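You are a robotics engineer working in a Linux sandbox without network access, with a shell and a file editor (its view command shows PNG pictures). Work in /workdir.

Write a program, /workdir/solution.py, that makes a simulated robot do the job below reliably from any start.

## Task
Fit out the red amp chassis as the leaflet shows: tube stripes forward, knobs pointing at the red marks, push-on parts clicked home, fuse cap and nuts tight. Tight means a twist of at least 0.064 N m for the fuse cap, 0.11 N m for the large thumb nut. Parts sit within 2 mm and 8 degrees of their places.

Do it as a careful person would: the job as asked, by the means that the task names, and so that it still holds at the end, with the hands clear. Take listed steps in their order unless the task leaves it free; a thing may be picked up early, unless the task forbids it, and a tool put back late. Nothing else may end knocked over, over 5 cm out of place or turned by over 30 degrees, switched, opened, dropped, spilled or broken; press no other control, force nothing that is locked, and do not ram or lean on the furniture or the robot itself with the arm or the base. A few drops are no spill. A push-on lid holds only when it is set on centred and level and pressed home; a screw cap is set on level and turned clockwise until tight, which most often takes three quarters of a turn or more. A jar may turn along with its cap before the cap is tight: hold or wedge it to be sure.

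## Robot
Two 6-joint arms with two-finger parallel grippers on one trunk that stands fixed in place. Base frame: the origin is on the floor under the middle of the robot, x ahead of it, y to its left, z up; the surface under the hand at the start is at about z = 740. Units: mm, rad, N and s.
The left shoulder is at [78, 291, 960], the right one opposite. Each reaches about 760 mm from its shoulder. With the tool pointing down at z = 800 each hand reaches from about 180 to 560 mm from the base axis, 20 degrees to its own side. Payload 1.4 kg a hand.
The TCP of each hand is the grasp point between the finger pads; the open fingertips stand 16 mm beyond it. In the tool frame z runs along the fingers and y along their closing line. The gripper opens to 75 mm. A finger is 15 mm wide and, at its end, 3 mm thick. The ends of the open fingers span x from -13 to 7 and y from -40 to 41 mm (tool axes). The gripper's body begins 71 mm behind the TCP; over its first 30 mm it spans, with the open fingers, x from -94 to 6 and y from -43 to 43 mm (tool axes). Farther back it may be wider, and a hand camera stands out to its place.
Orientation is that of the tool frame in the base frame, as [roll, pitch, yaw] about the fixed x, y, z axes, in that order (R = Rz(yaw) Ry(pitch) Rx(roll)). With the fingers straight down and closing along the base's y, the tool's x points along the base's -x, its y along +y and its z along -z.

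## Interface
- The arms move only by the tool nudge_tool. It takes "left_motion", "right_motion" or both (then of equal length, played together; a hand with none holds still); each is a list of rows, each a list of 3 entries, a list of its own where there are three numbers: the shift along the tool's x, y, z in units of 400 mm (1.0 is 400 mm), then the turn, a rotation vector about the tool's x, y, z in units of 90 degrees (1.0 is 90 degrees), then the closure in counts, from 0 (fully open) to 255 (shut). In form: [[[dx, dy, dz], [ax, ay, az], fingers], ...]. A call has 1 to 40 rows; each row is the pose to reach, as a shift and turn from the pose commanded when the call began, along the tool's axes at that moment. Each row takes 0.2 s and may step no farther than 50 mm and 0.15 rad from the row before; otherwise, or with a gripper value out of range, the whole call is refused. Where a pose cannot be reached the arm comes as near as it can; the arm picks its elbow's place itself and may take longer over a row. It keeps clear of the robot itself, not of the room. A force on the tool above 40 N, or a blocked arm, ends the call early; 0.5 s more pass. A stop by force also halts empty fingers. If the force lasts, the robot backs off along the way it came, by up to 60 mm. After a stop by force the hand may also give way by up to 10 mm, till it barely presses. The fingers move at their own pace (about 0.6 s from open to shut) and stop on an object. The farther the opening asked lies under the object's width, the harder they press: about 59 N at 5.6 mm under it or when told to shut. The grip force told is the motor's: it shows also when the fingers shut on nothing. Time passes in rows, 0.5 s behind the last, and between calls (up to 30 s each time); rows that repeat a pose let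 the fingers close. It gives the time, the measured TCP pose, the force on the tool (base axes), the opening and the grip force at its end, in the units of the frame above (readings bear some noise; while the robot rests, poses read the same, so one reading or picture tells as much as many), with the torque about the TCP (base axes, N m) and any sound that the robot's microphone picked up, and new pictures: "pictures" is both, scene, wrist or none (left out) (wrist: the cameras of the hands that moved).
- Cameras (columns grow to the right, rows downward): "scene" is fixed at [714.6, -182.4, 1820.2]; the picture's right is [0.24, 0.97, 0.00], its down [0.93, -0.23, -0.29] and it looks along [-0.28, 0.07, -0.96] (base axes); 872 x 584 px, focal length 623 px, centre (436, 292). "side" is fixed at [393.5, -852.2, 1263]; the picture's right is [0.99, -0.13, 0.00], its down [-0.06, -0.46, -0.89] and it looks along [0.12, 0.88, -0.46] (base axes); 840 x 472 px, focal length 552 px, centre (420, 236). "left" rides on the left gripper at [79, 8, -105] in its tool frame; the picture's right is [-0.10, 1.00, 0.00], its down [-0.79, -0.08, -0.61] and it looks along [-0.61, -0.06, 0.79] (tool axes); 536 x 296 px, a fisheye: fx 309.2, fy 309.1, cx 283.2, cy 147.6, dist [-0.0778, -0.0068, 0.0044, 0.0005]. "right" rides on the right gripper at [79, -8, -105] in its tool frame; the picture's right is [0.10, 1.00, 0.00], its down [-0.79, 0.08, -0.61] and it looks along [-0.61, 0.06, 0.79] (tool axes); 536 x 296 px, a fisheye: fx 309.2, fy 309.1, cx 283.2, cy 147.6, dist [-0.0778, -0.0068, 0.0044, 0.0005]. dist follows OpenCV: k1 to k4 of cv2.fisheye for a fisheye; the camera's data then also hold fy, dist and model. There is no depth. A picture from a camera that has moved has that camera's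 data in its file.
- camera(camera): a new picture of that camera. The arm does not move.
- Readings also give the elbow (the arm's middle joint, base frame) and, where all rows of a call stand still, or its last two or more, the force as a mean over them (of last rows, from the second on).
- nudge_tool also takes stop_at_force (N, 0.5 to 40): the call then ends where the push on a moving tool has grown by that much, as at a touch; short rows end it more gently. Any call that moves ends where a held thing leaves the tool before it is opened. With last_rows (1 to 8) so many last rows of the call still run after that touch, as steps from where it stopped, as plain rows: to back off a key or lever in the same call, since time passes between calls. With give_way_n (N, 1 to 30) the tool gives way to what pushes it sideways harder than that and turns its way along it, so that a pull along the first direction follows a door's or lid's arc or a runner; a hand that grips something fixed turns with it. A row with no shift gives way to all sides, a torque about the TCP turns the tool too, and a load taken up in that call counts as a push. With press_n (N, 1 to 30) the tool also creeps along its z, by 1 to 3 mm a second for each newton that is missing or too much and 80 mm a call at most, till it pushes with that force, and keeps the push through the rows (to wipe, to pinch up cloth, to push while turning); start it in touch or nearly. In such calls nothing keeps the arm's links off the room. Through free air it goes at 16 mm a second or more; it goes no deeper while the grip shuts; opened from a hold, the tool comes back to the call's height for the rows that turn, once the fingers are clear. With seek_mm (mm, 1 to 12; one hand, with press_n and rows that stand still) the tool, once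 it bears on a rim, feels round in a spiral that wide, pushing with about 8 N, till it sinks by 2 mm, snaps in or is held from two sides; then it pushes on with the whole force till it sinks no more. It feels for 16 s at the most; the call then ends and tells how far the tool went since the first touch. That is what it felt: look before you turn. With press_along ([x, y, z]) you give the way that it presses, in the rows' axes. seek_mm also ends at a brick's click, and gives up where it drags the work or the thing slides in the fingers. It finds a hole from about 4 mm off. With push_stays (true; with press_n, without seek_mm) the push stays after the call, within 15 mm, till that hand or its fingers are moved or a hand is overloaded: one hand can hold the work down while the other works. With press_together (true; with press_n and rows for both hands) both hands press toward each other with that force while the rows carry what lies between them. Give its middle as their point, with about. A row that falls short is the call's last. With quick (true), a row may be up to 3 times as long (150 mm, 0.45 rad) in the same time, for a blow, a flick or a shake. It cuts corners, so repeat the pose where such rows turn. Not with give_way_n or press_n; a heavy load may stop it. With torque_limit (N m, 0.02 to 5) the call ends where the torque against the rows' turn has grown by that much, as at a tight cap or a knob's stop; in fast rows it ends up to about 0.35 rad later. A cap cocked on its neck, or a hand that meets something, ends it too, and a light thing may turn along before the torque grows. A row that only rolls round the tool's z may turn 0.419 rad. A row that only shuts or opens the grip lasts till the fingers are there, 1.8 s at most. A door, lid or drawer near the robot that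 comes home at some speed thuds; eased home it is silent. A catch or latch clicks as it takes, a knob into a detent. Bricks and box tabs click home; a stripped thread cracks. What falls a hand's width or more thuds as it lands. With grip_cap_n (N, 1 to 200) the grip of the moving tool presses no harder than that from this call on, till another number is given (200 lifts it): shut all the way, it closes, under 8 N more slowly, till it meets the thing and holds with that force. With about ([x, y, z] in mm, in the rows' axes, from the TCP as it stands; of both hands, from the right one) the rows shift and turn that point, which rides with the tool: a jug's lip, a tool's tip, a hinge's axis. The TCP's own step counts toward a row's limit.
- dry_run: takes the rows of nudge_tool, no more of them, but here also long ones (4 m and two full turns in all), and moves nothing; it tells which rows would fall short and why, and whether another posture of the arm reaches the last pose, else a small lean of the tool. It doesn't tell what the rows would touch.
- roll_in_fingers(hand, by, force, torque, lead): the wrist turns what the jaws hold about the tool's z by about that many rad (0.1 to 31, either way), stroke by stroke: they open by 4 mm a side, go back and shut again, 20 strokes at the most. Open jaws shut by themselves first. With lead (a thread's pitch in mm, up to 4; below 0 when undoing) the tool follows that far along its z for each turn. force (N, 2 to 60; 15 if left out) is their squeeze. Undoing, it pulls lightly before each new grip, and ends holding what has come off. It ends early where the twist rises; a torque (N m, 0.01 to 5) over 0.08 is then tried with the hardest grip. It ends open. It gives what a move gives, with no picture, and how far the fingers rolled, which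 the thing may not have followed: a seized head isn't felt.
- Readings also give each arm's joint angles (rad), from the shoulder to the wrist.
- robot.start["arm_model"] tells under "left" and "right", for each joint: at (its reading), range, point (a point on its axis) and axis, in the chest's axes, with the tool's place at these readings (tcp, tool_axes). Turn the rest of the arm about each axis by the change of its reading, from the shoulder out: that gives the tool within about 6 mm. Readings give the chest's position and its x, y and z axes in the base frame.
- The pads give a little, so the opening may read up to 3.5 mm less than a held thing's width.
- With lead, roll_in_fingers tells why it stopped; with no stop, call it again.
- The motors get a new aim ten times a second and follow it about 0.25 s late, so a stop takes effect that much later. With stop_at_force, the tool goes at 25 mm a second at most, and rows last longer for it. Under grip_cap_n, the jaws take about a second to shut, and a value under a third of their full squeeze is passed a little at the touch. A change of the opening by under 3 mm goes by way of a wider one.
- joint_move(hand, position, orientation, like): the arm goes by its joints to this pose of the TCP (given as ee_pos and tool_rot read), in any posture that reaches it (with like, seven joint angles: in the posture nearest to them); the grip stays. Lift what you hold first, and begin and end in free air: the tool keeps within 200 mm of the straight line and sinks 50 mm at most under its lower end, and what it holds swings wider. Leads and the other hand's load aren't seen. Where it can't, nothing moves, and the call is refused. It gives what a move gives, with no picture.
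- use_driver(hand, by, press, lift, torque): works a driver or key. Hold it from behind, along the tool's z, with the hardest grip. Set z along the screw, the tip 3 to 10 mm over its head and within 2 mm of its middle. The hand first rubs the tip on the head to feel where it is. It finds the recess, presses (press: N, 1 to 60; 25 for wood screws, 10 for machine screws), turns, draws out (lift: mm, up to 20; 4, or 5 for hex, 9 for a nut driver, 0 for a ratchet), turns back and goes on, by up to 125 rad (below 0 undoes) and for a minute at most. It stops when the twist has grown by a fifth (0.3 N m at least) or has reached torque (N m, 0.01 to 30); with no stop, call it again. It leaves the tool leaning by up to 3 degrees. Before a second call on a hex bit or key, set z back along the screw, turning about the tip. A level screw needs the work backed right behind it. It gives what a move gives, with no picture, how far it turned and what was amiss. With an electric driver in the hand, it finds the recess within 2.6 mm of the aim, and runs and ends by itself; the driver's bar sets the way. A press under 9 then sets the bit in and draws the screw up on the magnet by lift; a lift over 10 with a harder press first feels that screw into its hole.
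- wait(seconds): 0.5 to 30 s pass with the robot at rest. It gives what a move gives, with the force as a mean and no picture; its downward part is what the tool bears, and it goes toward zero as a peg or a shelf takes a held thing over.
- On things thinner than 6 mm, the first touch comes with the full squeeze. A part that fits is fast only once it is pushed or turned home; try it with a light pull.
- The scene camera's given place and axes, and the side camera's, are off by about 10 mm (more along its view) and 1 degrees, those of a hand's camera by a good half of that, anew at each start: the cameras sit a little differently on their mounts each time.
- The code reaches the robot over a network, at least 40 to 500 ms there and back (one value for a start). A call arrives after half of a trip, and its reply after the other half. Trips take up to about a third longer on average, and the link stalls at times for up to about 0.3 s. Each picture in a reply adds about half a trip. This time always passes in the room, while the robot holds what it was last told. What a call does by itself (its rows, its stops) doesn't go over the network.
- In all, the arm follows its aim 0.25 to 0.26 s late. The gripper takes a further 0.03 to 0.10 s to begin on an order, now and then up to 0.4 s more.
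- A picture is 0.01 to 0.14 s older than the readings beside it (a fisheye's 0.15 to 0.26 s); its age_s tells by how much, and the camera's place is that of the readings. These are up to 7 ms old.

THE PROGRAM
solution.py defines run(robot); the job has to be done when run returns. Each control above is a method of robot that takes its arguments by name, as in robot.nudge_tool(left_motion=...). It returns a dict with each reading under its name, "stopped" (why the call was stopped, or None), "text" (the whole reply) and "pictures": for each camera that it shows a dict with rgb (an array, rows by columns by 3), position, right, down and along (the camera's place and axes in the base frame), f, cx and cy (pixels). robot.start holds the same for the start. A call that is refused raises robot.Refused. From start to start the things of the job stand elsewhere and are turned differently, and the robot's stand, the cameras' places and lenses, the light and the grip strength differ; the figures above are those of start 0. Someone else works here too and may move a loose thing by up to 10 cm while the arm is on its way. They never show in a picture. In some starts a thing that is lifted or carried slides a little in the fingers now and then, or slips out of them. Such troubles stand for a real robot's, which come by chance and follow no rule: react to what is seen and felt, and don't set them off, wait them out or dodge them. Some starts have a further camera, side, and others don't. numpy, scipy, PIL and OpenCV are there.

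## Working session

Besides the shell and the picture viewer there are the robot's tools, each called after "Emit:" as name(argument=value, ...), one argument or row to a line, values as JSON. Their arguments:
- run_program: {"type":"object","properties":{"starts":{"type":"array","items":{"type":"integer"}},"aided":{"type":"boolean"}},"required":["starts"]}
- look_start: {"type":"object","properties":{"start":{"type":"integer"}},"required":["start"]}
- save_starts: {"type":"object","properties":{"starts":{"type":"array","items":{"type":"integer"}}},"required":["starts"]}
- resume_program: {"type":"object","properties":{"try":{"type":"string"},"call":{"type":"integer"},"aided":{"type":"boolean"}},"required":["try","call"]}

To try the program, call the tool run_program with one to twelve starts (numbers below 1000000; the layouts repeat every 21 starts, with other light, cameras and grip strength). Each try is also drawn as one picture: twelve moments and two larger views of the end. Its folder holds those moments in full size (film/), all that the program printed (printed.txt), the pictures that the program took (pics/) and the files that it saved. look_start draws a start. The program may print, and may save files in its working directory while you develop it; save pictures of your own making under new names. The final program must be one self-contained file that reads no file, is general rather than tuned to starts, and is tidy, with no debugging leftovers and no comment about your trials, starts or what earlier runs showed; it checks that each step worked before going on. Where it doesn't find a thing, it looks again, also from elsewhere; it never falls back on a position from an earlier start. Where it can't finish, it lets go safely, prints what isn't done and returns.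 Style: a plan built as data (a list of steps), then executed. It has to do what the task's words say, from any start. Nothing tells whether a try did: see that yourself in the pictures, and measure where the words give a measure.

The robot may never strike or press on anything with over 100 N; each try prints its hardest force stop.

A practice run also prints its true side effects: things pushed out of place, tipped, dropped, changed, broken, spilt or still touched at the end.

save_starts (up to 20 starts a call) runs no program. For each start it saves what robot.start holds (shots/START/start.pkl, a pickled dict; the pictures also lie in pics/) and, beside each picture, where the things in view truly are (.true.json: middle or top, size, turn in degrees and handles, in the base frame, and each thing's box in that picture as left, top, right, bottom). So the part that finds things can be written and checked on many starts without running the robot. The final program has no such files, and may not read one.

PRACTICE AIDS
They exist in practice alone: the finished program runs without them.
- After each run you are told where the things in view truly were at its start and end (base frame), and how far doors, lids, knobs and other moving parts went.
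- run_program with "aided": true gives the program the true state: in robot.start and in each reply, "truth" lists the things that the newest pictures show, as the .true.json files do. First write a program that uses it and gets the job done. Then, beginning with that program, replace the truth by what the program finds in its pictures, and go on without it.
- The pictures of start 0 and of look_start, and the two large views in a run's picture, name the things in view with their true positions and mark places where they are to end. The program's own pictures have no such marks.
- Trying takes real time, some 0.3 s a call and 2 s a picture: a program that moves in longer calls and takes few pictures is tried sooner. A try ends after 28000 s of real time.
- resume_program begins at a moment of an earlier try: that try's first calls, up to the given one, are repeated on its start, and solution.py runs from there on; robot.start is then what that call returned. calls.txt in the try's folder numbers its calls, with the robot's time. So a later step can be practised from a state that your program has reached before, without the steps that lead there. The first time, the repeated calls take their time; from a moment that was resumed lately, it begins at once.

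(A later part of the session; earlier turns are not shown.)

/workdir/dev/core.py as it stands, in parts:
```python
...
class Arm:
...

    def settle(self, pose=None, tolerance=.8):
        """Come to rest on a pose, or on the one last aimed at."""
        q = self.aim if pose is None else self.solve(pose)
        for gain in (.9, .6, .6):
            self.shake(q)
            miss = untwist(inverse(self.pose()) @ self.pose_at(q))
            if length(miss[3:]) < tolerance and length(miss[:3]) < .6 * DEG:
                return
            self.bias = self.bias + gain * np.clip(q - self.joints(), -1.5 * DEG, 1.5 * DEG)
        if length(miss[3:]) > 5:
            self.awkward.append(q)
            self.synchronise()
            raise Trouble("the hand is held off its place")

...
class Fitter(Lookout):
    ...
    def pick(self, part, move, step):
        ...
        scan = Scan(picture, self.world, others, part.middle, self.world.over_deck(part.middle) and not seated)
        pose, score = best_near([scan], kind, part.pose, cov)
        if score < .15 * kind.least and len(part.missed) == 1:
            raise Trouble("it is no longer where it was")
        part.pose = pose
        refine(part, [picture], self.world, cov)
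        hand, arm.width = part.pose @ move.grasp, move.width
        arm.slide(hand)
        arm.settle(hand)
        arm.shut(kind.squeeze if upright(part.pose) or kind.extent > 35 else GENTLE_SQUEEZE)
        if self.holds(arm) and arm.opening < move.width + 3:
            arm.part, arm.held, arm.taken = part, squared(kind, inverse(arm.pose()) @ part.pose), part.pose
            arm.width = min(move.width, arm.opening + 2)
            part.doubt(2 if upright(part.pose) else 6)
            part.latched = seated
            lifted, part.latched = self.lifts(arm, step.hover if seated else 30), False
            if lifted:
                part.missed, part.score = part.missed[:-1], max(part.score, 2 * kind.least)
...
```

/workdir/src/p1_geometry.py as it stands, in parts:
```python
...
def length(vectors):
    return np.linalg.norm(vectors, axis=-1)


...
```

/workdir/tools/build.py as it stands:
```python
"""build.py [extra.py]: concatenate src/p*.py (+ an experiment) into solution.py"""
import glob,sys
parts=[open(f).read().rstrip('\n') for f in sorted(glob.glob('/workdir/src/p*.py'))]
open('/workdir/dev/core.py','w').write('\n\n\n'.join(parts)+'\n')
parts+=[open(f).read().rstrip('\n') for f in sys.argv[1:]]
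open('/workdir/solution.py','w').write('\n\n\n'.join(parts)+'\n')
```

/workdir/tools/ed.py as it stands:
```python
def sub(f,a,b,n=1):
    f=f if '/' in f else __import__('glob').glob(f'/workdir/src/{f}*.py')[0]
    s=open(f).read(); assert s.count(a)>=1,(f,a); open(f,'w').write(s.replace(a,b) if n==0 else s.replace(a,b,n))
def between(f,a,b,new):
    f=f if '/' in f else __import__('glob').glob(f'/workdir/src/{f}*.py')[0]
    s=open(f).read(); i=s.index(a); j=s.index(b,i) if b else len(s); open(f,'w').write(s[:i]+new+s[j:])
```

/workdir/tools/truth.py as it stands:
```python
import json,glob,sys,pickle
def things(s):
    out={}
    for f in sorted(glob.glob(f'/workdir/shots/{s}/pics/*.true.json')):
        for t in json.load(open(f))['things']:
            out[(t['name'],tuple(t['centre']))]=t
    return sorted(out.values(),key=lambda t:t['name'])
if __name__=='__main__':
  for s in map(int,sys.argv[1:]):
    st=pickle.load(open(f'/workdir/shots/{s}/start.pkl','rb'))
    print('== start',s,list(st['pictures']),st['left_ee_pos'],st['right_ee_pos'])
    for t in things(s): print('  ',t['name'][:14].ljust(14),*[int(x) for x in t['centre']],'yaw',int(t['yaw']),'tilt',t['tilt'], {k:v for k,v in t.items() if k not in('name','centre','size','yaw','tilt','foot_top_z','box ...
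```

```bash
cd /workdir && cat src/p8*.py
```

```text
# ---------------------------------------------------------------- looking

# Views for the left arm, mirrored for the right: the place looked at, its distance, the hand's yaw and pitch.
CHASSIS_VIEWS = [((-50, 90, DECK), 320, 0, 10), ((-50, 60, DECK), 290, -70, 15), ((-50, 60, DECK), 270, -30, 30),
                 ((-40, 200, DECK), 300, 40, 10)]
VIEWS = grid((140, 170, 205, 245, 285, 330), np.arange(-150, 151, 15), np.arange(-30, 51, 10), (.12, .28))
PARK = np.array([1.3, -.1, 1.8, 1.3, 0, 0])
DRIFT = spread((0, 0, .02), (.06, .06, 0))
CLEAR = 1.6              # times its least score, and a part shows clearly
OVER_ALL_PARTS = BOARD + RECTIFIER.height + 15


def sight(cameras, points):
    """How well each hand camera's pose shows each point, beside the open fingers."""
    x, y, z = np.moveaxis(np.float32(carry(inverse(cameras), points)), -1, 0)
    across, down = np.abs(x) / np.maximum(z, 1), y / np.maximum(z, 1)
    behind_fingers = (across < .6) & (down > np.where(across > .15, -.14, .2))
    return ((across < 1) & (np.abs(down) < .44) & ~behind_fingers) * np.minimum(270 ** 2 / (x * x + y * y + z * z), 1)


class Lookout:
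    """Moves the cameras and keeps the world up to date."""

    def __init__(self, robot, kinds):
        self.robot, self.world, self.kinds = robot, World(), kinds
        self.arms = [Arm(robot, hand, self.world) for hand in SIDE]
        self.planner = Planner(self.world, self.arms)
        self.rng = np.random.default_rng(0)
        self.busy = None

    def go(self, arm, target, opening=None):
        """Take an arm to a pose or to joint angles by a clear way, after parking the other one. The fingers narrow first, or widen last."""
        if self.busy not in (None, arm):
            self.park()
        self.busy, arm.local = arm, np.eye(4)
        q = arm.solve(target) if target.ndim == 2 else target
        if arm.leeway(q) < -.01:
            raise Blocked("out of reach")
        if opening and opening < arm.opening - 1:
            arm.open_to(opening)
        path = self.planner.route(arm, q)
        arm.bias = np.zeros(6)
        arm.follow(path, 30 if arm.part else 40)
        if opening and opening > arm.opening + 1.5:
            arm.open_to(opening)

    def park(self):
        if self.busy:
            self.go(self.busy, PARK * (self.busy.side, 1, 1, 1, 1, 1))
            self.busy = None

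    def overview(self, first=False):
        """A picture of the scene camera, fitted to the board and the chassis."""
        world, picture = self.world, Picture(self.robot.camera(camera="scene")["pictures"]["scene"])
        if first:
            world.chassis.pose = shift(490)
            slide_roughly([picture], world.chassis, 220, 8, 8)
            board = Body(world.board.shape, world.chassis.pose, None)
            slide_roughly([picture], board, 120, 6, 5)
            self.scene_pose = inverse(board.pose) @ picture.told
            world.chassis.pose = inverse(board.pose) @ world.chassis.pose
        picture.assume(self.scene_pose, spread(1.5, 15))
        counts = adjust(picture, [world.chassis, world.board], (8, 6, 4, 3, 2, 2), world.hidden)
        if first and any(good < .3 * count for count, good in counts):
            raise Trouble("the chassis and its board are not clear in the picture")
        self.scene_pose = picture.pose
        return picture

    def begin(self):
        """Park both arms, find the bench and the easel, learn each arm's errors, and find the parts."""
        world = self.world
        for arm in self.arms:
            arm.synchronise()
            arm.follow(np.linspace(arm.aim, PARK * (arm.side, 1, 1, 1, 1, 1), 30))
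        pictures = [self.overview(first=True)]
        world.chassis.cov = world.chassis.cov + spread((0, 0, .4), (2, 2, 0))
        yaw = turn(Z, heading(pictures[0].pose @ inverse(pictures[0].told)))
        world.base = world.trunk.pose = shift(*(pictures[0].pose - yaw @ pictures[0].told)[:2, 3]) @ yaw
        for arm in self.arms:
            pictures += self.calibrate(arm)
            if arm is self.arms[0]:
                slide_roughly([pictures[0], pictures[1], pictures[-1]], world.easel, 170, 26, 7)
                world.others = [world.easel]
            self.explore(arm, world.tiles(), pictures)
        for reaches in (9, 7), (6, 4), (3, 2):
            fit_edges(world.easel, pictures, world, spread((1e-3, 1e-3, 2), (8, 8, 1e-2)), reaches)
        self.sort_out(pictures, world.tiles())

    def calibrate(self, arm):
        """Pictures of the chassis from several sides, from which the arm learns its errors."""
        pictures = []
        for count, (place, distance, yaw, pitch) in enumerate(2 * CHASSIS_VIEWS):
            if count >= len(CHASSIS_VIEWS) and len(arm.sightings) >= 3:
                break
            poses = self.viewpoints(arm, np.multiply(place, (1, arm.side, 1)))
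            misfit = np.abs((VIEWS - (distance, yaw * arm.side + 20 * (count > 3), pitch, .12)) / (40, 25, 15, .1)).sum(1)
            self.go_to_best(arm, poses, np.where(self.usable(arm, poses, 25 if len(arm.sightings) > 2 else 60), -misfit, -NEVER))
            if arm.mount_found or arm.find_mount():
                pictures.append(self.look(arm))
        if len(arm.sightings) < 3:
            raise Lost(f"the {arm.hand} camera does not make out the chassis")
        return pictures

    def viewpoints(self, arm, place):
        """For each of VIEWS, the tool pose from which the camera sees a place, just clear of the fingers."""
        distance, yaw, pitch, lower = VIEWS.T
        spots = carry(arm.mount, distance[:, None] * unit(np.c_[0 * lower, -lower, 1 + 0 * lower]))
        return pointing(np.transpose(place), yaw * DEG, pitch * DEG) @ shift(*-spots.T)

    def usable(self, arm, poses, room=18):
        """Which poses are within reach and have room for the open hand."""
        q = arm.solve(arm.local @ poses)
        usable = arm.leeway(q) > .04
        usable[usable] = arm.room(q[usable], hand_balls(OPEN, OPEN), room + 1) > room
        return usable

    def go_to_best(self, arm, poses, merit):
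        """Go to the best of some poses to which there is a way, and open the hand."""
        merit = merit - np.abs(arm.solve(poses) - arm.aim).max(1) / 4
        for best in np.argsort(-merit)[:6]:
            try:
                if merit[best] > -NEVER / 2:
                    return self.go(arm, poses[best], OPEN)
            except Blocked:
                continue
        raise Blocked("no place to look from")

    def explore(self, arm, tiles, pictures, most=9):
        """Add pictures till they show the open squares of the bench on this arm's side from several sides."""
        cells = tiles + (0, 0, 10)
        solids = self.world.solids([self.world.floor, *(part for part in self.world.parts if not part.fitted)])
        cells = cells[(solids.distance(cells) > 0) & (cells[:, Y] * arm.side > -TILE)]
        if not len(cells):
            return
        poses = self.viewpoints(arm, self.rng.choice(cells, len(VIEWS)))
        fingers = carry(poses, hand_balls(OPEN, OPEN)[::6, :3])
        poses = self.rng.permutation(poses[self.usable(arm, poses, 25) & (fingers[..., Z].min(1) > OVER_ALL_PARTS)])[:300]

        def shown(cameras):
            quality = sight(cameras, cells)
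            for row, camera in zip(quality, cameras):
                row[row > 0] *= ~solids.block(cells[row > 0], camera[:3, 3])
            return quality, unit(np.float32(cameras[:, None, :3, 3] - cells))

        offers, directions = shown(poses @ arm.mount)
        fresh = [picture for picture in pictures if picture.fisheye]
        for count in range(most):
            for picture in fresh:
                [quality], [direction] = shown(picture.pose[None])
                offers *= 1 - quality * (.6 + .35 * np.exp(10 * ((directions * direction).sum(-1) - 1)))
            gains = offers.sum(1)
            if count and gains.max(initial=0) < min(4, .12 * len(cells)) or not len(gains):
                return
            self.go_to_best(arm, poses, gains * 4 / gains.max())
            fresh = [self.look(arm)]
            pictures += fresh

    def missing(self):
        return list((Counter([*self.kinds, DISH]) - Counter(part.shape for part in self.world.parts)).elements())

    def loose(self, kind):
        """The loose parts of a kind, the easiest to take first."""
        parts = [part for part in self.world.parts if part.shape is kind and not part.fitted]
        return sorted(parts, key=self.planner.effort) if len(parts) > 1 else parts

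    def sort_out(self, pictures, tiles, leaning=False, refuted=()):
        """Find anew the loose parts on some squares, and any that are missing. Gives what is left to explain."""
        world, on_deck = self.world, tiles[:, Z].max() == DECK
        former = [part for part in world.parts if not part.fitted and world.over_deck(part.middle) == on_deck
                  and length(tiles[:, :2] - part.middle[:2]).min() < TILE * .7]
        world.parts = [part for part in world.parts if part not in former]
        scans = [Scan(picture, world, [*world.parts, *refuted], None, on_deck) for picture in pictures]
        self.take_in(find_parts(scans, [part.shape for part in former] if on_deck else self.missing(), tiles, former, leaning), former)
        return scans

    def take_in(self, found, former):
        for part in found:
            for other in former:
                if other.shape is part.shape:
                    part.succeed(other)
        self.world.parts += found

    def search(self, kind, tiles, tried):
        """Look over some squares again. Gives what may be parts of a kind, other than those already tried."""
        pictures = []
        if self.busy:
            self.rise(self.busy, OVER_ALL_PARTS - self.busy.pose()[Z, 3])
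        for arm in sorted(self.arms, key=lambda arm: arm is not self.busy):
            self.explore(arm, tiles, pictures)
        self.park()
        scans = self.sort_out([*pictures, self.overview()], tiles, True, tried)
        suspects = self.loose(kind) + find_parts(scans, [kind] * (2 + len(tiles) // 200), tiles, [], True, .35)
        return sorted(suspects, key=lambda part: -min(part.score, 2 * kind.least))

    def rise(self, arm, height):
        """Take the hand straight up, as far as it can."""
        path = arm.line(arm.pose(), shift(z=max(height, 0)) @ arm.pose())
        reached = np.cumprod(arm.leeway(path) > min(0, arm.leeway(path[0])) - .005).sum()
        if height > 0 and reached > 1:
            arm.follow(path[:reached], 12)

    def look(self, arm):
        """A picture from the hand's camera, whose pose is fitted to the board and the chassis."""
        world, picture = self.world, arm.picture()
        chassis, learning = world.chassis, len(arm.sightings) < 3
        if arm.part:
            arm.part.pose = picture.pose @ inverse(arm.mount) @ arm.held
        known = chassis.pose, chassis.cov + DRIFT

        def register(search):
            chassis.pose, chassis.cov = known
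            picture.assume(picture.guess, picture.guess_cov)
            if search == "chassis":
                chassis.cov = spread((1e-3, 1e-3, 2), (5, 5, 1e-2))
                slide_roughly([picture], chassis, 110, 20, 3)
            elif search:
                aim_roughly(picture, [chassis, world.board], *search)
            counts = adjust(picture, [chassis, world.board], (8, 6, 4, 3, 2, 2)[not search:], world.hidden)
            count, good = np.sum(counts, 0)
            return good - .35 * count, counts, (picture.pose, picture.cov, chassis.pose, chassis.cov)

        tries = [register((9, 6) if learning else None)]
        (count, good), (others, more) = tries[0][1]
        if good + more < .5 * (count + others) and not learning:
            tries.append(register((1.5, 1.5)))
            if count > 80 and max(counts[0][1] for _, counts, _ in tries) < .35 * count:
                tries.append(register("chassis"))
                tries = tries[:2 + (tries[2][1][0][1] > max(.55 * tries[2][1][0][0], 60))]
        merit, _, result = max(tries, key=lambda entry: entry[0])
        if merit > (30 if learning else 2):
            picture.pose, picture.cov, chassis.pose, chassis.cov = result
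            arm.learn(picture)
        else:
            picture.assume(picture.guess, picture.guess_cov)
            chassis.pose, chassis.cov = known
        arm.anchor(picture)
        return picture

    def look_closely(self, arm, part, earlier):
        """A near picture of a part, from another side than the earlier ones and, if possible, facing its marks."""
        poses = self.viewpoints(arm, part.middle)
        eyes = (poses @ arm.mount)[:, :3, 3]
        views = unit(eyes - part.middle)
        merit = -VIEWS[:, 0] / 70 - np.maximum(part.shape.extent / 2 / VIEWS[:, 0] + VIEWS[:, 3] - .46, 0) * 15
        merit += self.rng.normal(size=len(merit)) / 10 - ((np.arcsin(views[:, Z]) / DEG - 47) / 22) ** 2
        if earlier:
            cosines = views @ unit(np.array([picture.pose[:3, 3] for picture in earlier]) - part.middle).T
            merit += 3 * np.minimum(np.arccos(np.minimum(cosines.max(1), 1)), 1.05)
        if len(part.odds) > 1 and part.within(7) < .9:
            merit += 4 * mark_places(part, eyes)[1] @ part.chances
        best = np.flatnonzero(self.usable(arm, poses))
        best = best[np.argsort(-merit[best])][:150]
        solids, hull = self.world.solids([part]), carry(part.pose, part.shape.hull[::len(part.shape.hull) // 30 + 1])
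        hull[:, Z] = np.maximum(hull[:, Z], floor_under(hull) + 2)
        self.go_to_best(arm, poses[best], merit[best] - [6 * solids.block(hull, eye).mean() for eye in eyes[best]])
        return self.look(arm)

    def inspect(self, part, pictures=()):
        """Measure a loose part from near by. Gives it as it was found, or nothing if it is not there."""
        world, kind, pictures, centre = self.world, part.shape, list(pictures), part.middle
        arm = min(self.arms, key=lambda arm: length(arm.root()[:3, 3] - centre) - 60 * (arm is self.busy))
        world.parts += [part] * (part not in world.parts)
        near = [other for other in world.parts if length(other.middle - centre) < 45 and not other.fitted and other.shape is not DISH]
        for count in (2, 3):
            while len(pictures) < count:
                pictures.append(self.look_closely(arm, part, pictures))
            rest = [other for other in world.parts if other not in near]
            scans = [Scan(picture, world, rest, centre, world.over_deck(centre)) for picture in pictures]
            found = find_parts(scans, [other.shape for other in near], world.tiles(centre, 32), near, count > 2, .5)
            same = min((other for other in found if other.shape is kind), key=lambda other: length(other.middle - centre), default=None)
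            if same and same.score > CLEAR * kind.least and length(same.middle - centre) < 15:
                break
        world.parts = rest
        self.take_in([other for other in found if other is same or other.score > other.shape.least], near)
        if not same:
            return None
        same.pose = levelled(kind, same.pose)
        refine(same, pictures, world, resting_spread(same, 3, 2, .8))
        for _ in range(2):
            if not same.known and same.score > kind.least:
                pictures.append(self.look_closely(arm, same, pictures))
                refine(same, pictures[-1:], world, same.cov)
        return same

    def find(self, kind, favourite=None, pictures=()):
        """A loose part of this kind, freshly measured; one that does not show clearly only if searching brings up no better."""
        world, tried, doubtful = self.world, [], []
        suspects = [favourite] * (favourite in world.parts) if favourite else self.loose(kind)[:1]
        regions = [world.tiles(part.middle, 125) for part in [favourite, *suspects] if part and part.score > CLEAR * kind.least][:1]
        regions += [world.tiles(), world.tiles(world.chassis.pose[:3, 3] + (0, 0, OVER_ALL_PARTS)), world.tiles(), world.tiles(), None]

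        def credit(part):
            return part.score / kind.least - world.failed(part.middle, 8) / 2

        for trust, tiles in zip((1.25, 1, .8, .6, .3, 0), regions):
            for suspect in suspects:
                try:
                    part = self.inspect(suspect, pictures if suspect is favourite else ())
                except Blocked:
                    part = suspect
                    part.score = min(part.score, .9 * kind.least)
                if part and credit(part) > CLEAR:
                    return part
                tried.append(part or suspect)
                doubtful += [part] * bool(part)
                world.parts = [other for other in world.parts if other is not part]
            best = max(doubtful, key=credit, default=None)
            if best and credit(best) > trust:
                world.parts.append(best)
                return best
            if tiles is not None:
                suspects = self.search(kind, tiles, [part for part in tried[-6:] if part.score < CLEAR * kind.least])
        raise Lost(f"cannot find a {kind.name}")
```

```bash
cd /workdir && cat > /tmp/e1.py <<'EOF'
from ed import *
sub('p5','''    def settle(self, pose=None, tolerance=.8):
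        """Come to rest on a pose, or on the one last aimed at."""''','''    def settle(self, pose=None, tolerance=.8, limit=5):
        """Come to rest on a pose, or on the one last aimed at: within the tolerance if possible, and within the limit."""''')
sub('p5','if length(miss[3:]) > 5:','if length(miss[3:]) > limit:')
sub('p9','''        arm.settle(hand)
''','''        arm.settle(hand, limit=12 if move.target is None else 5)
''')
EOF
PYTHONPATH=tools python3 /tmp/e1.py && cat dev/s1.py dev/x12.py && cat dev/xb.py && id && free -m && nproc
```

```text
SUBSETS={273:[4,5,6],275:[4,7,8,9],276:[4,5,6,11],277:[4,11],281:[4,11,9],282:[4,5,6,11],283:[0,1,4,11],285:[4,5,6,11],286:[4,5,6,9],289:[4,10,12],290:[4,7,8,9],293:[4,11]}
# subsets of the plan, going on after failures
def run(robot):
    t0=time.process_time(); R=Logged(robot); F=Fitter(R,PLAN); F.plan=[PLAN[k] for k in SUBSETS.get(startno(),range(len(PLAN)))]; failed=[]
    try:
        F.begin()
        for _ in range(2*len(F.plan)):
          for step in F.undone()[:1]:
            note('==== step',PLAN.index(step),step.name)
            try: F.fit(step); note('fitted')
            except Exception as e:
                print('FAILED',step.name,repr(e)); note(traceback.format_exc()); F.plan.remove(step); failed.append(step)
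                try: F.finish()
                except Exception: note(traceback.format_exc())
        F.finish(); F.overview()
    except (Exception,Overtime) as e: print('ENDED',repr(e)); note(traceback.format_exc())
    finally: _print('not done',[PLAN.index(s) for s in failed+F.undone()]); report(t0)
SUBSETS={}
# ---- logging harness (practice only)
import os, pickle, time, sys, traceback, fcntl
np.set_printoptions(suppress=True, precision=1, linewidth=200)
NAMES={'small pre':PREAMP,'black power':POWER,'brown rect':RECTIFIER,'tube shield':SHIELD,'pointer':KNOB,'ceramic':FUSE,'green pilot':JEWEL,'fuse cap':CAP,'large thumb':NUT,'tube guard':GUARD}
def kind_of(name): return next((v for k,v in NAMES.items() if name.startswith(k)),None)
def startno(): return int(re.search(r'start(\d+)',os.getcwd()).group(1))
def tpose(t,c):
    k=kind_of(t['name']); return shift(*(np.array(t['centre'])-c))@turn(Z,(t['yaw']+90)*DEG)@turn(Y,t['tilt']*DEG*(t['tilt']>4))@shift(z=-k.height/2)
ROBOT=None; CAP_S=3600
class Overtime(BaseException): pass
def stack():
    f=sys._getframe(2); names=[]
    while f:
        n=f.f_code.co_name
        if n in('run','_run'): break
        if n not in('wrapper','call','<lambda>','<listcomp>','<genexpr>','send','take','picture'): names.append(n)
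        f=f.f_back
    return names[::-1]
def note(*a):
    R=ROBOT; R.trace.write('%4d %4.0fs '%(R.n,R.last['time_s'])+' '.join(('%.2f'%x if isinstance(x,(float,np.floating)) else str(x)) for x in a)+'\n'); R.trace.flush()
class Logged:
    """robot wrapper that keeps every picture with the readings and the truth"""
    def __init__(s,robot):
        global ROBOT; ROBOT=s
        s.r=robot; s.start=robot.start; s.Refused=robot.Refused; s.last=robot.start; s.truth=robot.start.get('truth') or []; s.n=0; s.entry=None; s.count=0
        g=[t for t in s.truth if t['name']=='tube guard']; s.c=np.r_[g[0]['centre'][:2],0]+(167,0,0) if g else np.zeros(3)
        s.trace=open('trace.txt','w'); s.file=open('log.pkl','wb'); s.calls=open('moves.txt','w')
    def __getattr__(s,name):
        def call(**k):
            if s.last['time_s']>CAP_S: raise Overtime()
            r=getattr(s.r,name)(**k); s.n+=1
            if name=='camera':
                s.flush(); s.truth=r.get('truth') or []; s.count+=1
                s.entry=dict(i=s.count-1,cam=k['camera'],tag='/'.join(stack()),pic=dict(r['pictures'][k['camera']]),n=s.n,c=s.c,read={a:b for a,b in s.last.items() if a not in('pictures','text','truth','arm_model')},truth=s.truth)
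            elif name!='dry_run':
                s.last=r; h='left' if 'left_motion' in k or k.get('hand')=='left' else 'right'; heard=re.findall(r'heard:[^\n]*',r['text'])
                s.calls.write('%d %.0f %s %s rows%d pos%s F%s T%s open%.1f grip%.0f %s %s\n'%(s.n,r['time_s'],h[0],'/'.join(stack()[-3:]),len(k.get(h+'_motion',[])),r[h+'_ee_pos'],r[h+'_ft_force'],r[h+'_wrist_torque'],r[h+'_opening'],r[h+'_finger_force'],heard or '',r['stopped'] or '')); s.calls.flush()
                short=re.findall(r'out of reach[^\n]*',r['text'])
                if heard or r['stopped'] or short: note('   !!','/'.join(stack()[-3:]),heard,r['stopped'] or '',short or '')
            return r
        return call
    def flush(s):
        if s.entry: pickle.dump(s.entry,s.file); s.file.flush(); s.entry=None
def told(pose,kind):
    m=carry(pose,[kind.middle])[0]; return '%s%s t%.0f y%.0f'%(kind.name,m,np.arccos(np.clip(pose[Z,Z],-1,1))/DEG,heading(pose,X if abs(pose[Z,Z])>.9 else Z)/DEG)
def versus(part):
    R=ROBOT; T=[t for t in R.truth if kind_of(t['name']) is part.shape]; s=told(part.pose,part.shape)+(' p%.2f/%.2f'%(part.within(22),part.within(5)) if len(part.odds)>1 else '')
    if not T: return s
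    t=min(T,key=lambda t:length(np.array(t['centre'])-R.c-part.middle))
    return s+' | true-est %s t%.0f y%.0f'%(np.array(t['centre'])-R.c-part.middle,t['tilt'],wrapped((t['yaw']+90)*DEG)/DEG)
def after(owner,name):
    def deco(f):
        old=getattr(owner,name) if owner else globals()[name]
        def wrapper(*a,**k):
            r=old(*a,**k)
            try: f(r,*a,**k)
            except Exception: note('LOGGER',traceback.format_exc())
            return r
        setattr(owner,name,wrapper) if owner else globals().__setitem__(name,wrapper)
    return deco
@after(Lookout,'look')
def _(p,s,arm):
    w=s.world; p.i=ROBOT.entry['i']; ROBOT.entry.update(M=p.pose,cov=p.cov,guess=p.guess,covered=np.packbits(p.covered),mount=arm.mount,held=arm.held,holding=arm.part and w.parts.index(arm.part),chassis=w.chassis.pose,easel=w.easel.pose,base=w.base,errors=arm.errors,
        parts=[(b.shape.name,b.pose,bool(b.fitted)) for b in w.parts]); d=untwist(inverse(p.guess)@p.pose); shifted=(arm.pose()-getattr(arm,'was',arm.pose()))[:3,3]
    note('  pic',p.i,arm.hand,'/'.join(ROBOT.entry['tag'].split('/')[-3:-1]),'moved %.1fdeg %.1fmm'%(length(d[:3])/DEG,length(d[3:])),'hand',shifted,'chassis',w.chassis.pose[:2,3],'%.1f'%(heading(w.chassis.pose)/DEG))
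_picture=Arm.picture
def picture(arm): arm.was=arm.pose(); return _picture(arm)
Arm.picture=picture
@after(Lookout,'overview')
def _(p,s,*a,**k): ROBOT.entry.update(M=p.pose,cov=p.cov,chassis=s.world.chassis.pose); note('  pic',ROBOT.entry['i'],'overview')
@after(Lookout,'sort_out')
def _(r,s,*a): note('sorted; missing',[k.name for k in s.missing()],'; '.join('%s %.0f'%(told(p.pose,p.shape),p.score) for p in s.world.parts if not p.fitted))
@after(Lookout,'inspect')
def _(r,s,part,*a): note('inspected',told(part.pose,part.shape),'->',r and versus(r)+' score %.0f'%r.score)
@after(None,'best_near')
def _(r,scans,kind,pose,cov): d=untwist(inverse(pose)@r[0]); note('    near',stack()[-2],kind.name,'score %.1f'%r[1],d[:3]/DEG,d[3:])
@after(None,'refine')
def _(r,part,*a): note('    refined',stack()[-2],versus(part))
def shown(m,arm): 
    return '%s cost %.1f final %s width %.0f'%(m.arm.hand,m.cost,m.final,m.width)+(' tool pitch %.0f'%(np.arccos(-(m.target@m.grasp)[Z,Z])/DEG)+' to '+str(m.target[:3,3])+' t%.0f'%(np.arccos(np.clip(m.target[Z,Z],-1,1))/DEG) if m.target is not None else ' FETCH')
@after(Planner,'plan_pick')
def _(m,s,part,goal): note('plan pick',shown(m,None),'grasp at',m.grasp[:3,3],'pick pitch %.0f'%(np.arccos(-(part.pose@m.grasp)[Z,Z])/DEG))
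@after(Planner,'plan_carry')
def _(m,s,*a): note('plan carry',shown(m,None))
@after(Fitter,'hover')
def _(r,s,arm,*a): note('   held',versus(arm.part),'open %.1f'%arm.opening)
@after(Arm,'shut')
def _(r,arm,f): stack()[-1]=='screw' or note('   shut %.0f N open %.1f'%(f,arm.opening))
@after(Arm,'settle')
def _(r,arm,pose=None,*a,**k): pose=arm.pose_at(arm.aim) if pose is None else pose; d=untwist(inverse(arm.pose())@pose); note('   settled',stack()[-1],'%.1fdeg'%(length(d[:3])/DEG),(pose-arm.pose())[:3,3])
@after(Fitter,'height')
def _(r,arm,T): note('   height',stack()[-1],float(r),'xy',(arm.pose()@arm.held-T)[:2,3],'aim',(arm.pose_at(arm.aim)@arm.held-T)[:3,3])
Fitter.height=staticmethod(Fitter.height)
@after(Arm,'slide')
def _(r,arm,*a,**k): note('   slid',stack()[-1],(arm.pose_at(arm.aim)-arm.pose())[:3,3])
@after(Arm,'press')
def _(r,arm,rows,point,force):
    d=untwist(inverse(arm.pose())@arm.pose_at(arm.aim)); R=arm.reading
    note('   press',force,'origin',(arm.pose()@arm.held)[:3,3] if arm.part and len(rows)<3 else '','z %.1f'%arm.pose()[Z,3],'lag %.1f'%((arm.pose()[:3,:3]@d[:3])[Z]/DEG),'T %.3f'%R[arm.hand+'_wrist_torque'][Z],'open %.1f grip %.0f'%(arm.opening,R[arm.hand+'_finger_force']),'rows',len(rows))
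def locked(f):
    def wrapper(*a,**k):
        with open('/tmp/heavy%d.lock'%(startno()%2),'w') as lock:
            fcntl.flock(lock,fcntl.LOCK_EX); return f(*a,**k)
    return wrapper
Lookout.sort_out=locked(Lookout.sort_out)
_print=print
def print(*a): note('##',*a); _print(*a) if not str(a[0]).startswith('fitted') else None
def report(t0):
    import resource; ROBOT.flush(); _print('cpu %.0f s, %d pictures, %d calls, %.0f s, %d MB'%(time.process_time()-t0,ROBOT.count,ROBOT.n,ROBOT.last['time_s'],resource.getrusage(0).ru_maxrss/1000))
_run=run
def run(robot):
    t0=time.process_time()
    try: _run(Logged(robot))
    except Overtime: _print('OVERTIME')
    finally: report(t0)
uid=1000(agent) gid=1000(agent) groups=1000(agent)
               total        used        free      shared  buff/cache   available
Mem:            3984         326        3134          13         751        3658
Swap:              0           0           0
2
```

```bash
cd /workdir && cat src/p4*.py
```

```text
# ---------------------------------------------------------------- the world and its free room

PAD = np.array([(6, 16), (-7, 16), (-38, -28), (-75, -47), (-94, -53), (-94, -71), (6, -71)], np.float32)
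CAMERA = {hand: framed([[-.0975 * side, -.787, -.6092], [.9952, -.0771 * side, -.0597 * side], [0, -.6121, .7908]],
                       (79.2, 7.74 * side, -105.2)) for hand, side in SIDE.items()}
BENCH, TILE = [(-256, 256), (-544, 544)], 32
WRIST_MOTOR = np.array([(-50, 0, 73.8, 36)])


def finger_thickness(z):
    return np.interp(z, (-49.4, -11, 16), (23.5, 7.7, 2.9))


def hand_balls(inner, outer):
    """Balls (x, y, z, radius) round a hand whose fingers move between two openings; the radii hold a margin."""
    rim = []
    for start, end in zip(PAD, np.roll(PAD, -1, 0)):
        step = 6 if min(start[1], end[1]) > -30 else 13
        rim += list(np.linspace(start, end, int(length(end - start) / step) + 1, endpoint=False))
    rim += [(6, 10), (6, 4), (6, -8), (-5, 0), (-15, -15), (-10, -32), (-25, -45), (-50, -55)]
    balls = [(x, side * y, z, .6 + (16 - z) / 30) for x, z in rim for side in (1, -1)
             for y in (inner / 2, outer / 2 + finger_thickness(z))]
    balls += [(x, y, -86, 20) for x in np.linspace(-80, -8, 4) for y in np.linspace(-30, 30, 3)]
    balls += [(x, 0, -114, 12) for x in (10, 30, 50)]
    return np.array(balls + [(83, 0, -108, 25), (-44, 0, -120, 36), (-44, 0, -175, 48)])


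def part_balls(kind, held):
    """Balls that fill a part held at a pose in the tool's frame."""
    balls = []
    for x, y, z, half_x, half_y, radius, half_z in kind.solids:
        size = min(half_x + radius, half_y + radius, max(half_z, 4))
        spans = [max(half - size, 0) for half in (half_x + radius, half_y + radius, half_z)]
        steps = [np.linspace(-span, span, int(np.ceil(span / max(size, 6))) + 1) for span in spans]
        balls += [(*centre, size) for centre in carry(held, grid(*steps) + (x, y, z))]
    return np.array(balls)


class Solids:
    """The solids of some bodies, to measure distances to."""

    def __init__(self, bodies):
        tables = [np.reshape(body.shape.solids, (-1, 7)) for body in bodies]
        self.frames = np.concatenate([shift(*-table[:, :3].T) @ inverse(body.pose)
                                      for body, table in zip(bodies, tables)]).astype(np.float32)
        self.sizes = np.concatenate(tables)[:, 3:].astype(np.float32)

    def gaps(self, points, which):
        """The distances of points (n x 3, or such a set for each) from some of the solids."""
        frames, (half_x, half_y, radius, half_z) = self.frames[which], self.sizes[which].T[..., None]
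        x, y, z = np.moveaxis(np.abs(frames[:, :3, :3] @ np.swapaxes(np.float32(points), -1, -2) + frames[:, :3, 3:]), 1, 0)
        x, y, z = x - half_x, y - half_y, z - half_z
        flat = np.sqrt(np.maximum(x, 0) ** 2 + np.maximum(y, 0) ** 2) + np.minimum(np.maximum(x, y), 0) - radius
        return np.sqrt(np.maximum(flat, 0) ** 2 + np.maximum(z, 0) ** 2) + np.minimum(np.maximum(flat, z), 0)

    def distance(self, points):
        return self.gaps(points, slice(None)).min(0)

    def block(self, points, eye):
        """Which points have a solid between them and the eye."""
        starts = carry(self.frames, points + 3 * unit(eye - points))
        ways = carry(self.frames, [eye]) - starts + 1e-6
        halves = np.c_[self.sizes[:, :2] + self.sizes[:, 2:3], self.sizes[:, 3]][:, None] - .7
        enter = np.maximum(((-starts - np.sign(ways) * halves) / ways).max(-1), 0)
        leave = np.minimum(((-starts + np.sign(ways) * halves) / ways).min(-1), 1)
        solid, point = np.nonzero(enter < leave)
        start, way = starts[solid, point, :2], ways[solid, point, :2]
        nearest = np.clip(-(start * way).sum(-1) / (way * way).sum(-1), enter[solid, point], leave[solid, point])
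        radius = self.sizes[solid, 2]
        blocked = np.zeros(len(points), bool)
        blocked[point[(radius == 0) | (length(start + nearest[:, None] * way) < radius - .7)]] = True
        return blocked

    def clearance(self, poses, balls, enough=25):
        """For each pose, the least gap between the balls and the solids, up to enough."""
        least = np.full(len(poses), enough, np.float32)
        cells = np.unique(np.floor(balls[:, :3] / 45), axis=0, return_inverse=True)[1].ravel()
        groups = sorted((np.float32(balls[cells == cell]) for cell in range(cells.max() + 1)), key=len)
        for batch in np.array_split(np.arange(len(poses)), len(poses) // 600 + 1):
            for group in groups:
                batch = batch[least[batch] > -10]
                if not len(batch):
                    break
                middle, frames = group[:, :3].mean(0), np.float32(poses[batch])
                extent = (length(group[:, :3] - middle) + group[:, 3]).max()
                centres = carry(frames, [middle])[:, 0]
                hub = centres.mean(0)
                about_here = np.flatnonzero(self.gaps([hub], slice(None))[:, 0] < length(centres - hub).max() + extent + enough)
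                solid, pose = np.nonzero(self.gaps(centres, about_here) < extent + least[batch])
                gaps = self.gaps(np.float32(carry(frames, group[:, :3]))[pose], about_here[solid]) - group[:, 3]
                np.minimum.at(least, batch[pose], gaps.min(1))
        return least


@dataclass(eq=False)
class Part(Body):
    score: float = 0
    fitted: object = None                           # the step of the plan that it fulfils
    latched: bool = False
    missed: list = field(default_factory=list)      # the poses of the tool at which a grasp failed
    odds: np.ndarray = None                         # for each variant of its pose, as logarithms; the first is the best

    def __post_init__(self):
        self.odds = np.zeros(len(self.shape.variants))
        self.odds[0] = 3 * (self.shape.hole and self.pose[Z, Z] > .99)

    @property
    def chances(self):
        chances = np.exp(self.odds - self.odds.max())
        return chances / chances.sum()

    def within(self, degrees):
        """The chance that its stripe or its closed end is this near to where it is thought to be."""
        return self.chances[self.shape.variants[:, X, X] > np.cos(degrees * DEG)].sum()

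    @property
    def known(self):
        return self.within(22) > .85

    def weigh(self, evidence):
        """Add to the odds and take on the best variant."""
        self.odds = self.odds + evidence
        best = sum(gaussian_filter(self.chances, width, mode="wrap") for width in (.8, 12)).argmax()
        self.pose, self.odds = self.pose @ self.shape.variants[best], np.roll(self.odds, -best)

    def doubt(self, degrees):
        """Allow for its having rolled a little."""
        chances = gaussian_filter(self.chances, degrees / 3, mode="wrap") if self.shape.stripe else self.chances
        self.odds = np.log(chances + .01 / len(chances))

    def succeed(self, former):
        """Take over what was known of the same part, unless it has moved."""
        poses = self.pose @ self.shape.variants
        nearest = poses[(poses[:, :3, :3] * former.pose[:3, :3]).sum((1, 2)).argmax()]
        apart = length(self.middle - former.middle)
        self.score = np.clip(former.score, self.score, self.score * (1 + 2 * np.exp(-apart / 12)))
        if apart < 12 and nearest[:3, Z] @ former.pose[:3, Z] > .9:
            self.pose, self.odds, self.missed = nearest, former.odds, former.missed

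    @property
    def middle(self):
        return carry(self.pose, [self.shape.middle])[0]

    def shunned(self, grasps):
        """An extra cost for grasps like those that failed."""
        poses = self.pose @ grasps
        return sum(8 * np.exp(-length((poses - pose)[..., :3, :] @ (30, 30, 30, 1)) / 15) for pose in self.missed)


class World:
    """What is known of the bench."""

    def __init__(self):
        self.base = np.eye(4)
        self.board = Body(board_shape(), np.eye(4), spread(1e-3, 1e-2))
        self.chassis = Body(chassis_shape(), np.eye(4), spread((1e-3, 1e-3, 5), (30, 30, 1e-2)))
        trunk = [box(-80, 166, -432, 432, 800, 863)] + [post(*place[:2], 62, 860, 1200) for place in SHOULDER.values()]
        self.trunk = Body(Fixture(np.zeros((0, 13)), trunk), np.eye(4), np.eye(6))
        floor = [box(-210, 110, -360, 360, TABLE - 20, BOARD), box(TABLE_EDGE, 500, -800, 800, TABLE - 40, TABLE)]
        self.floor = Body(Fixture(np.zeros((0, 13)), floor), np.eye(4), np.eye(6))
        self.easel = Body(easel_shape(), shift(230), None)
        self.others = [Body(self.easel.shape, shift(150, y), None) for y in (-130, 130)]
        self.parts, self.failures = [], []

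    def failed(self, places, reach):
        """How often something has gone wrong near each place."""
        return sum(length(np.subtract(places, place)[..., :2]) < reach for place in self.failures)

    def over_deck(self, points):
        x, y, z = (inverse(self.chassis.pose) @ shift(*np.transpose(points)))[..., :3, 3].T
        return (abs(x) < 97) & (abs(y) < 178) & (z >= DECK)

    def tiles(self, centre=None, radius=np.inf):
        """The middles of the squares of the bench, or of those round a place, which may be on the chassis."""
        tiles = grid(*(np.arange(low, high, TILE) + TILE / 2 for low, high in BENCH), [0])
        if centre is not None:
            tiles = tiles[length(tiles[:, :2] - centre[:2]) < radius + TILE / 2]
            if self.over_deck(centre):
                tiles[:, Z] = centre[Z]
                tiles = tiles[self.over_deck(tiles)]
        return on_floor(tiles)

    def solids(self, but=()):
        bodies = [self.floor, self.board, self.chassis, self.trunk, *self.others, *self.parts]
        return Solids([body for body in bodies if body not in but])

    def loosen(self, points):
        """Take the clicked-in part that is nearest to some points to have come loose."""
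        latched = [part for part in self.parts if part.latched]
        if latched:
            part = min(latched, key=lambda part: Solids([part]).distance(points).min())
            part.latched, part.fitted = False, None

    def hidden(self, points, eye, body):
        """Which points of a body have something else between them and the eye."""
        unseen = [self.trunk, *self.others] + [body] * isinstance(body, Part)
        return self.solids(but=unseen).block(points, eye)


def on_board(points, margin=0):
    return (np.abs(points[..., X] + 50) < 160 - margin) & (np.abs(points[..., Y]) < 360 - margin)


def floor_under(points):
    """The height of the board; beside it and on its very edge, of the table; high up over its middle, of the deck."""
    high = (points[..., Z] > DECK - 25) & (np.abs(points[..., :2]) < (120, 220)).all(-1)
    return np.where(high, DECK, np.where(on_board(points, 3), BOARD, TABLE))


def on_floor(points):
    return np.concatenate([points[..., :2], floor_under(points)[..., None]], -1)


def upright(pose):
    return pose[..., Z, Z] > np.cos(4 * DEG)


def in_holder(kind, poses):
    places, reach, _ = kind.holders
    return upright(poses) & (length(poses[..., None, :2, 3] - places).min(-1) < reach)


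def put_down(kind, poses):
    """The poses, raised or lowered till the part touches the board, the table or its holder."""
    hull = carry(poses, kind.hull)
    heights = hull[..., Z].copy()
    hull[..., Z] = heights.min(-1, keepdims=True)
    return shift(z=(floor_under(hull) - heights).max(-1) + kind.holders[2] * in_holder(kind, poses)) @ poses


def tilt_of(pose):
    return np.arccos(np.clip(pose[..., Z, Z], -1, 1))


def levelled(kind, pose):
    """A round part that lies nearly as it would on a flat floor, and has one under it, is taken to lie just so."""
    off = kind.tilts[:2][-1] * DEG - tilt_of(pose)
    if kind.block or abs(off) > 7 * DEG:
        return pose
    swing = twist(np.r_[off * unit(np.cross((0, 0, 1), pose[:3, Z])), 0, 0, 0])
    flat = put_down(kind, about(shift(*carry(pose, [kind.middle])[0]), swing) @ pose)
    belly = carry(flat, kind.hull[length(kind.hull[:, :2]) > .8 * kind.radius])
    return flat if np.ptp(floor_under(belly)) == 0 else pose
```

```bash
cd /workdir && echo 'SUBSETS={}' > dev/s1.py && python3 tools/build.py dev/xb.py dev/x12.py dev/s1.py && cat dev/mock.py && (time timeout 400 python3 dev/mock.py 8 "[11,4]" 2>&1 | tail -30)
```

```text
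"""kinematics-only stand-in with faked perception results, to catch Python errors: python3 mock.py START [steps]"""
import sys,os,pickle,copy; sys.path.insert(0,'/workdir/tools')
from truth import things
n=int(sys.argv[1]); os.makedirs(f'/tmp/m_start{n}',exist_ok=True); os.chdir(f'/tmp/m_start{n}')
exec(compile(open('/workdir/solution.py').read(),'/workdir/solution.py','exec'))
class Robot:
    class Refused(Exception): pass
    def __init__(s,n):
        s.start=pickle.load(open(f'/workdir/shots/{n%21}/start.pkl','rb')); s.start['truth']=things(n%21); s.r={k:v for k,v in s.start.items() if k!='pictures'}; s.r['stopped']=None; s.r['text']='heard: snap'
        s.M={h:framed(Rotation.from_euler('xyz',s.r[h+'_tool_rot']).as_matrix(),s.r[h+'_ee_pos']) for h in SIDE}; s.n=0; s.seen=set(); s.k=0
    def nudge_tool(s,**k):
        for h in SIDE:
            rows=k.get(h+'_motion')
            if not rows: continue
            assert 1<=len(rows)<=40; P=np.eye(4)
            for d,a,g in rows:
                E=twist(np.r_[np.array(a)*np.pi/2,np.array(d)*400]); F=untwist(inverse(P)@E); P=E
                assert length(F[3:])<=50 and length(F[:3])<=.15 and 0<=g<=255 and type(g) is int,'row'
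            s.M[h]=s.M[h]@E; s.r[h+'_ee_pos']=s.M[h][:3,3].round(1).tolist(); s.r[h+'_tool_rot']=Rotation.from_matrix(s.M[h][:3,:3]).as_euler('xyz').tolist(); s.r[h+'_opening']=75*(1-g/255) if g<255 else GRIPPED[0]; s.r['time_s']+=.7+.2*len(rows)
            s.k=s.k+1 if 'screw' in stack() else 0; s.r['stopped']='the torque grew' if s.k>20 and 'torque_limit' in k else None; s.r['text']='heard: snap'*('push_home' in stack())
            if leeway(backward(shift(*-SHOULDER[h])@s.M[h]))<-.02: _print('MOCK unreachable',h,s.M[h][:3,3].round(),stack())
        return dict(s.r)
    def wait(s,**k): return dict(s.r)
    joint_move=roll_in_fingers=wait
    def camera(s,camera):
        p=dict(s.start['pictures'][camera])
        if camera in SIDE:
            C=s.M[camera]@CAMERA[camera]; p.update(position=C[:3,3],right=C[:3,0],down=C[:3,1],along=C[:3,2])
            if s.r[camera+'_opening']<70 or camera in s.seen: p['rgb']=(p['rgb']*0+100+np.random.randint(0,3,p['rgb'].shape)).astype(np.uint8)
            s.seen.add(camera); s.r['time_s']+=1.2
        return dict(pictures={camera:p},truth=s.start['truth'],text='',stopped=None)
GRIPPED=[0]
_fp,_bn,_rf,_cal,_pick=find_parts,best_near,refine,Lookout.calibrate,Fitter.pick
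def find_parts(scans,wanted,tiles,guesses,leaning):
    if len(tiles)<50: _fp(scans,wanted,tiles,guesses,leaning); return [Part(g.shape,g.pose,None,50) for g in guesses]
    out=[Part(kind_of(t['name']),put_down(kind_of(t['name']),tpose(t,ROBOT.c)),None,50) for t in ROBOT.truth if kind_of(t['name'])]
    for k,xy in (NUT,(-170,-330)),(FUSE,FUSE_STAND):
        if sum(p.shape is k for p in out)<wanted.count(k): out.append(Part(k,put_down(k,shift(*xy)),None,50))
    return out
def best_near(scans,kind,pose,cov): _bn(scans,kind,pose,cov); return pose,50
def refine(part,pics,world,cov):
    pose=part.pose; _rf(part,pics,world,cov); part.pose=pose; part.odds=part.odds*0; part.odds[0]=20
def calibrate(s,arm):
    try: return _cal(s,arm)
    except Lost: arm.sightings=[0]*3; arm.learn=lambda p:None; arm.errors_cov*=1e-3; return [s.look(arm)]*2
def pick(s,part,move,lift): GRIPPED[0]=move.width-1; return _pick(s,part,move,lift)
Lookout.calibrate,Fitter.pick=calibrate,pick
_h=Fitter.height
Fitter.height=lambda s,arm,step:_h(arm,step) if stack()[-1]!='screw' else 3
if len(sys.argv)>2: SUBSETS[n]=eval(sys.argv[2])
run(Robot(n))
FAILED pilot jewel TypeError('find_parts() takes 5 positional arguments but 6 were given')
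FAILED rectifier TypeError('find_parts() takes 5 positional arguments but 6 were given')
not done [11, 4]
cpu 43 s, 44 pictures, 89 calls, 201 s, 342 MB
real	0m43.208s
user	0m42.913s
sys	0m0.537s
```

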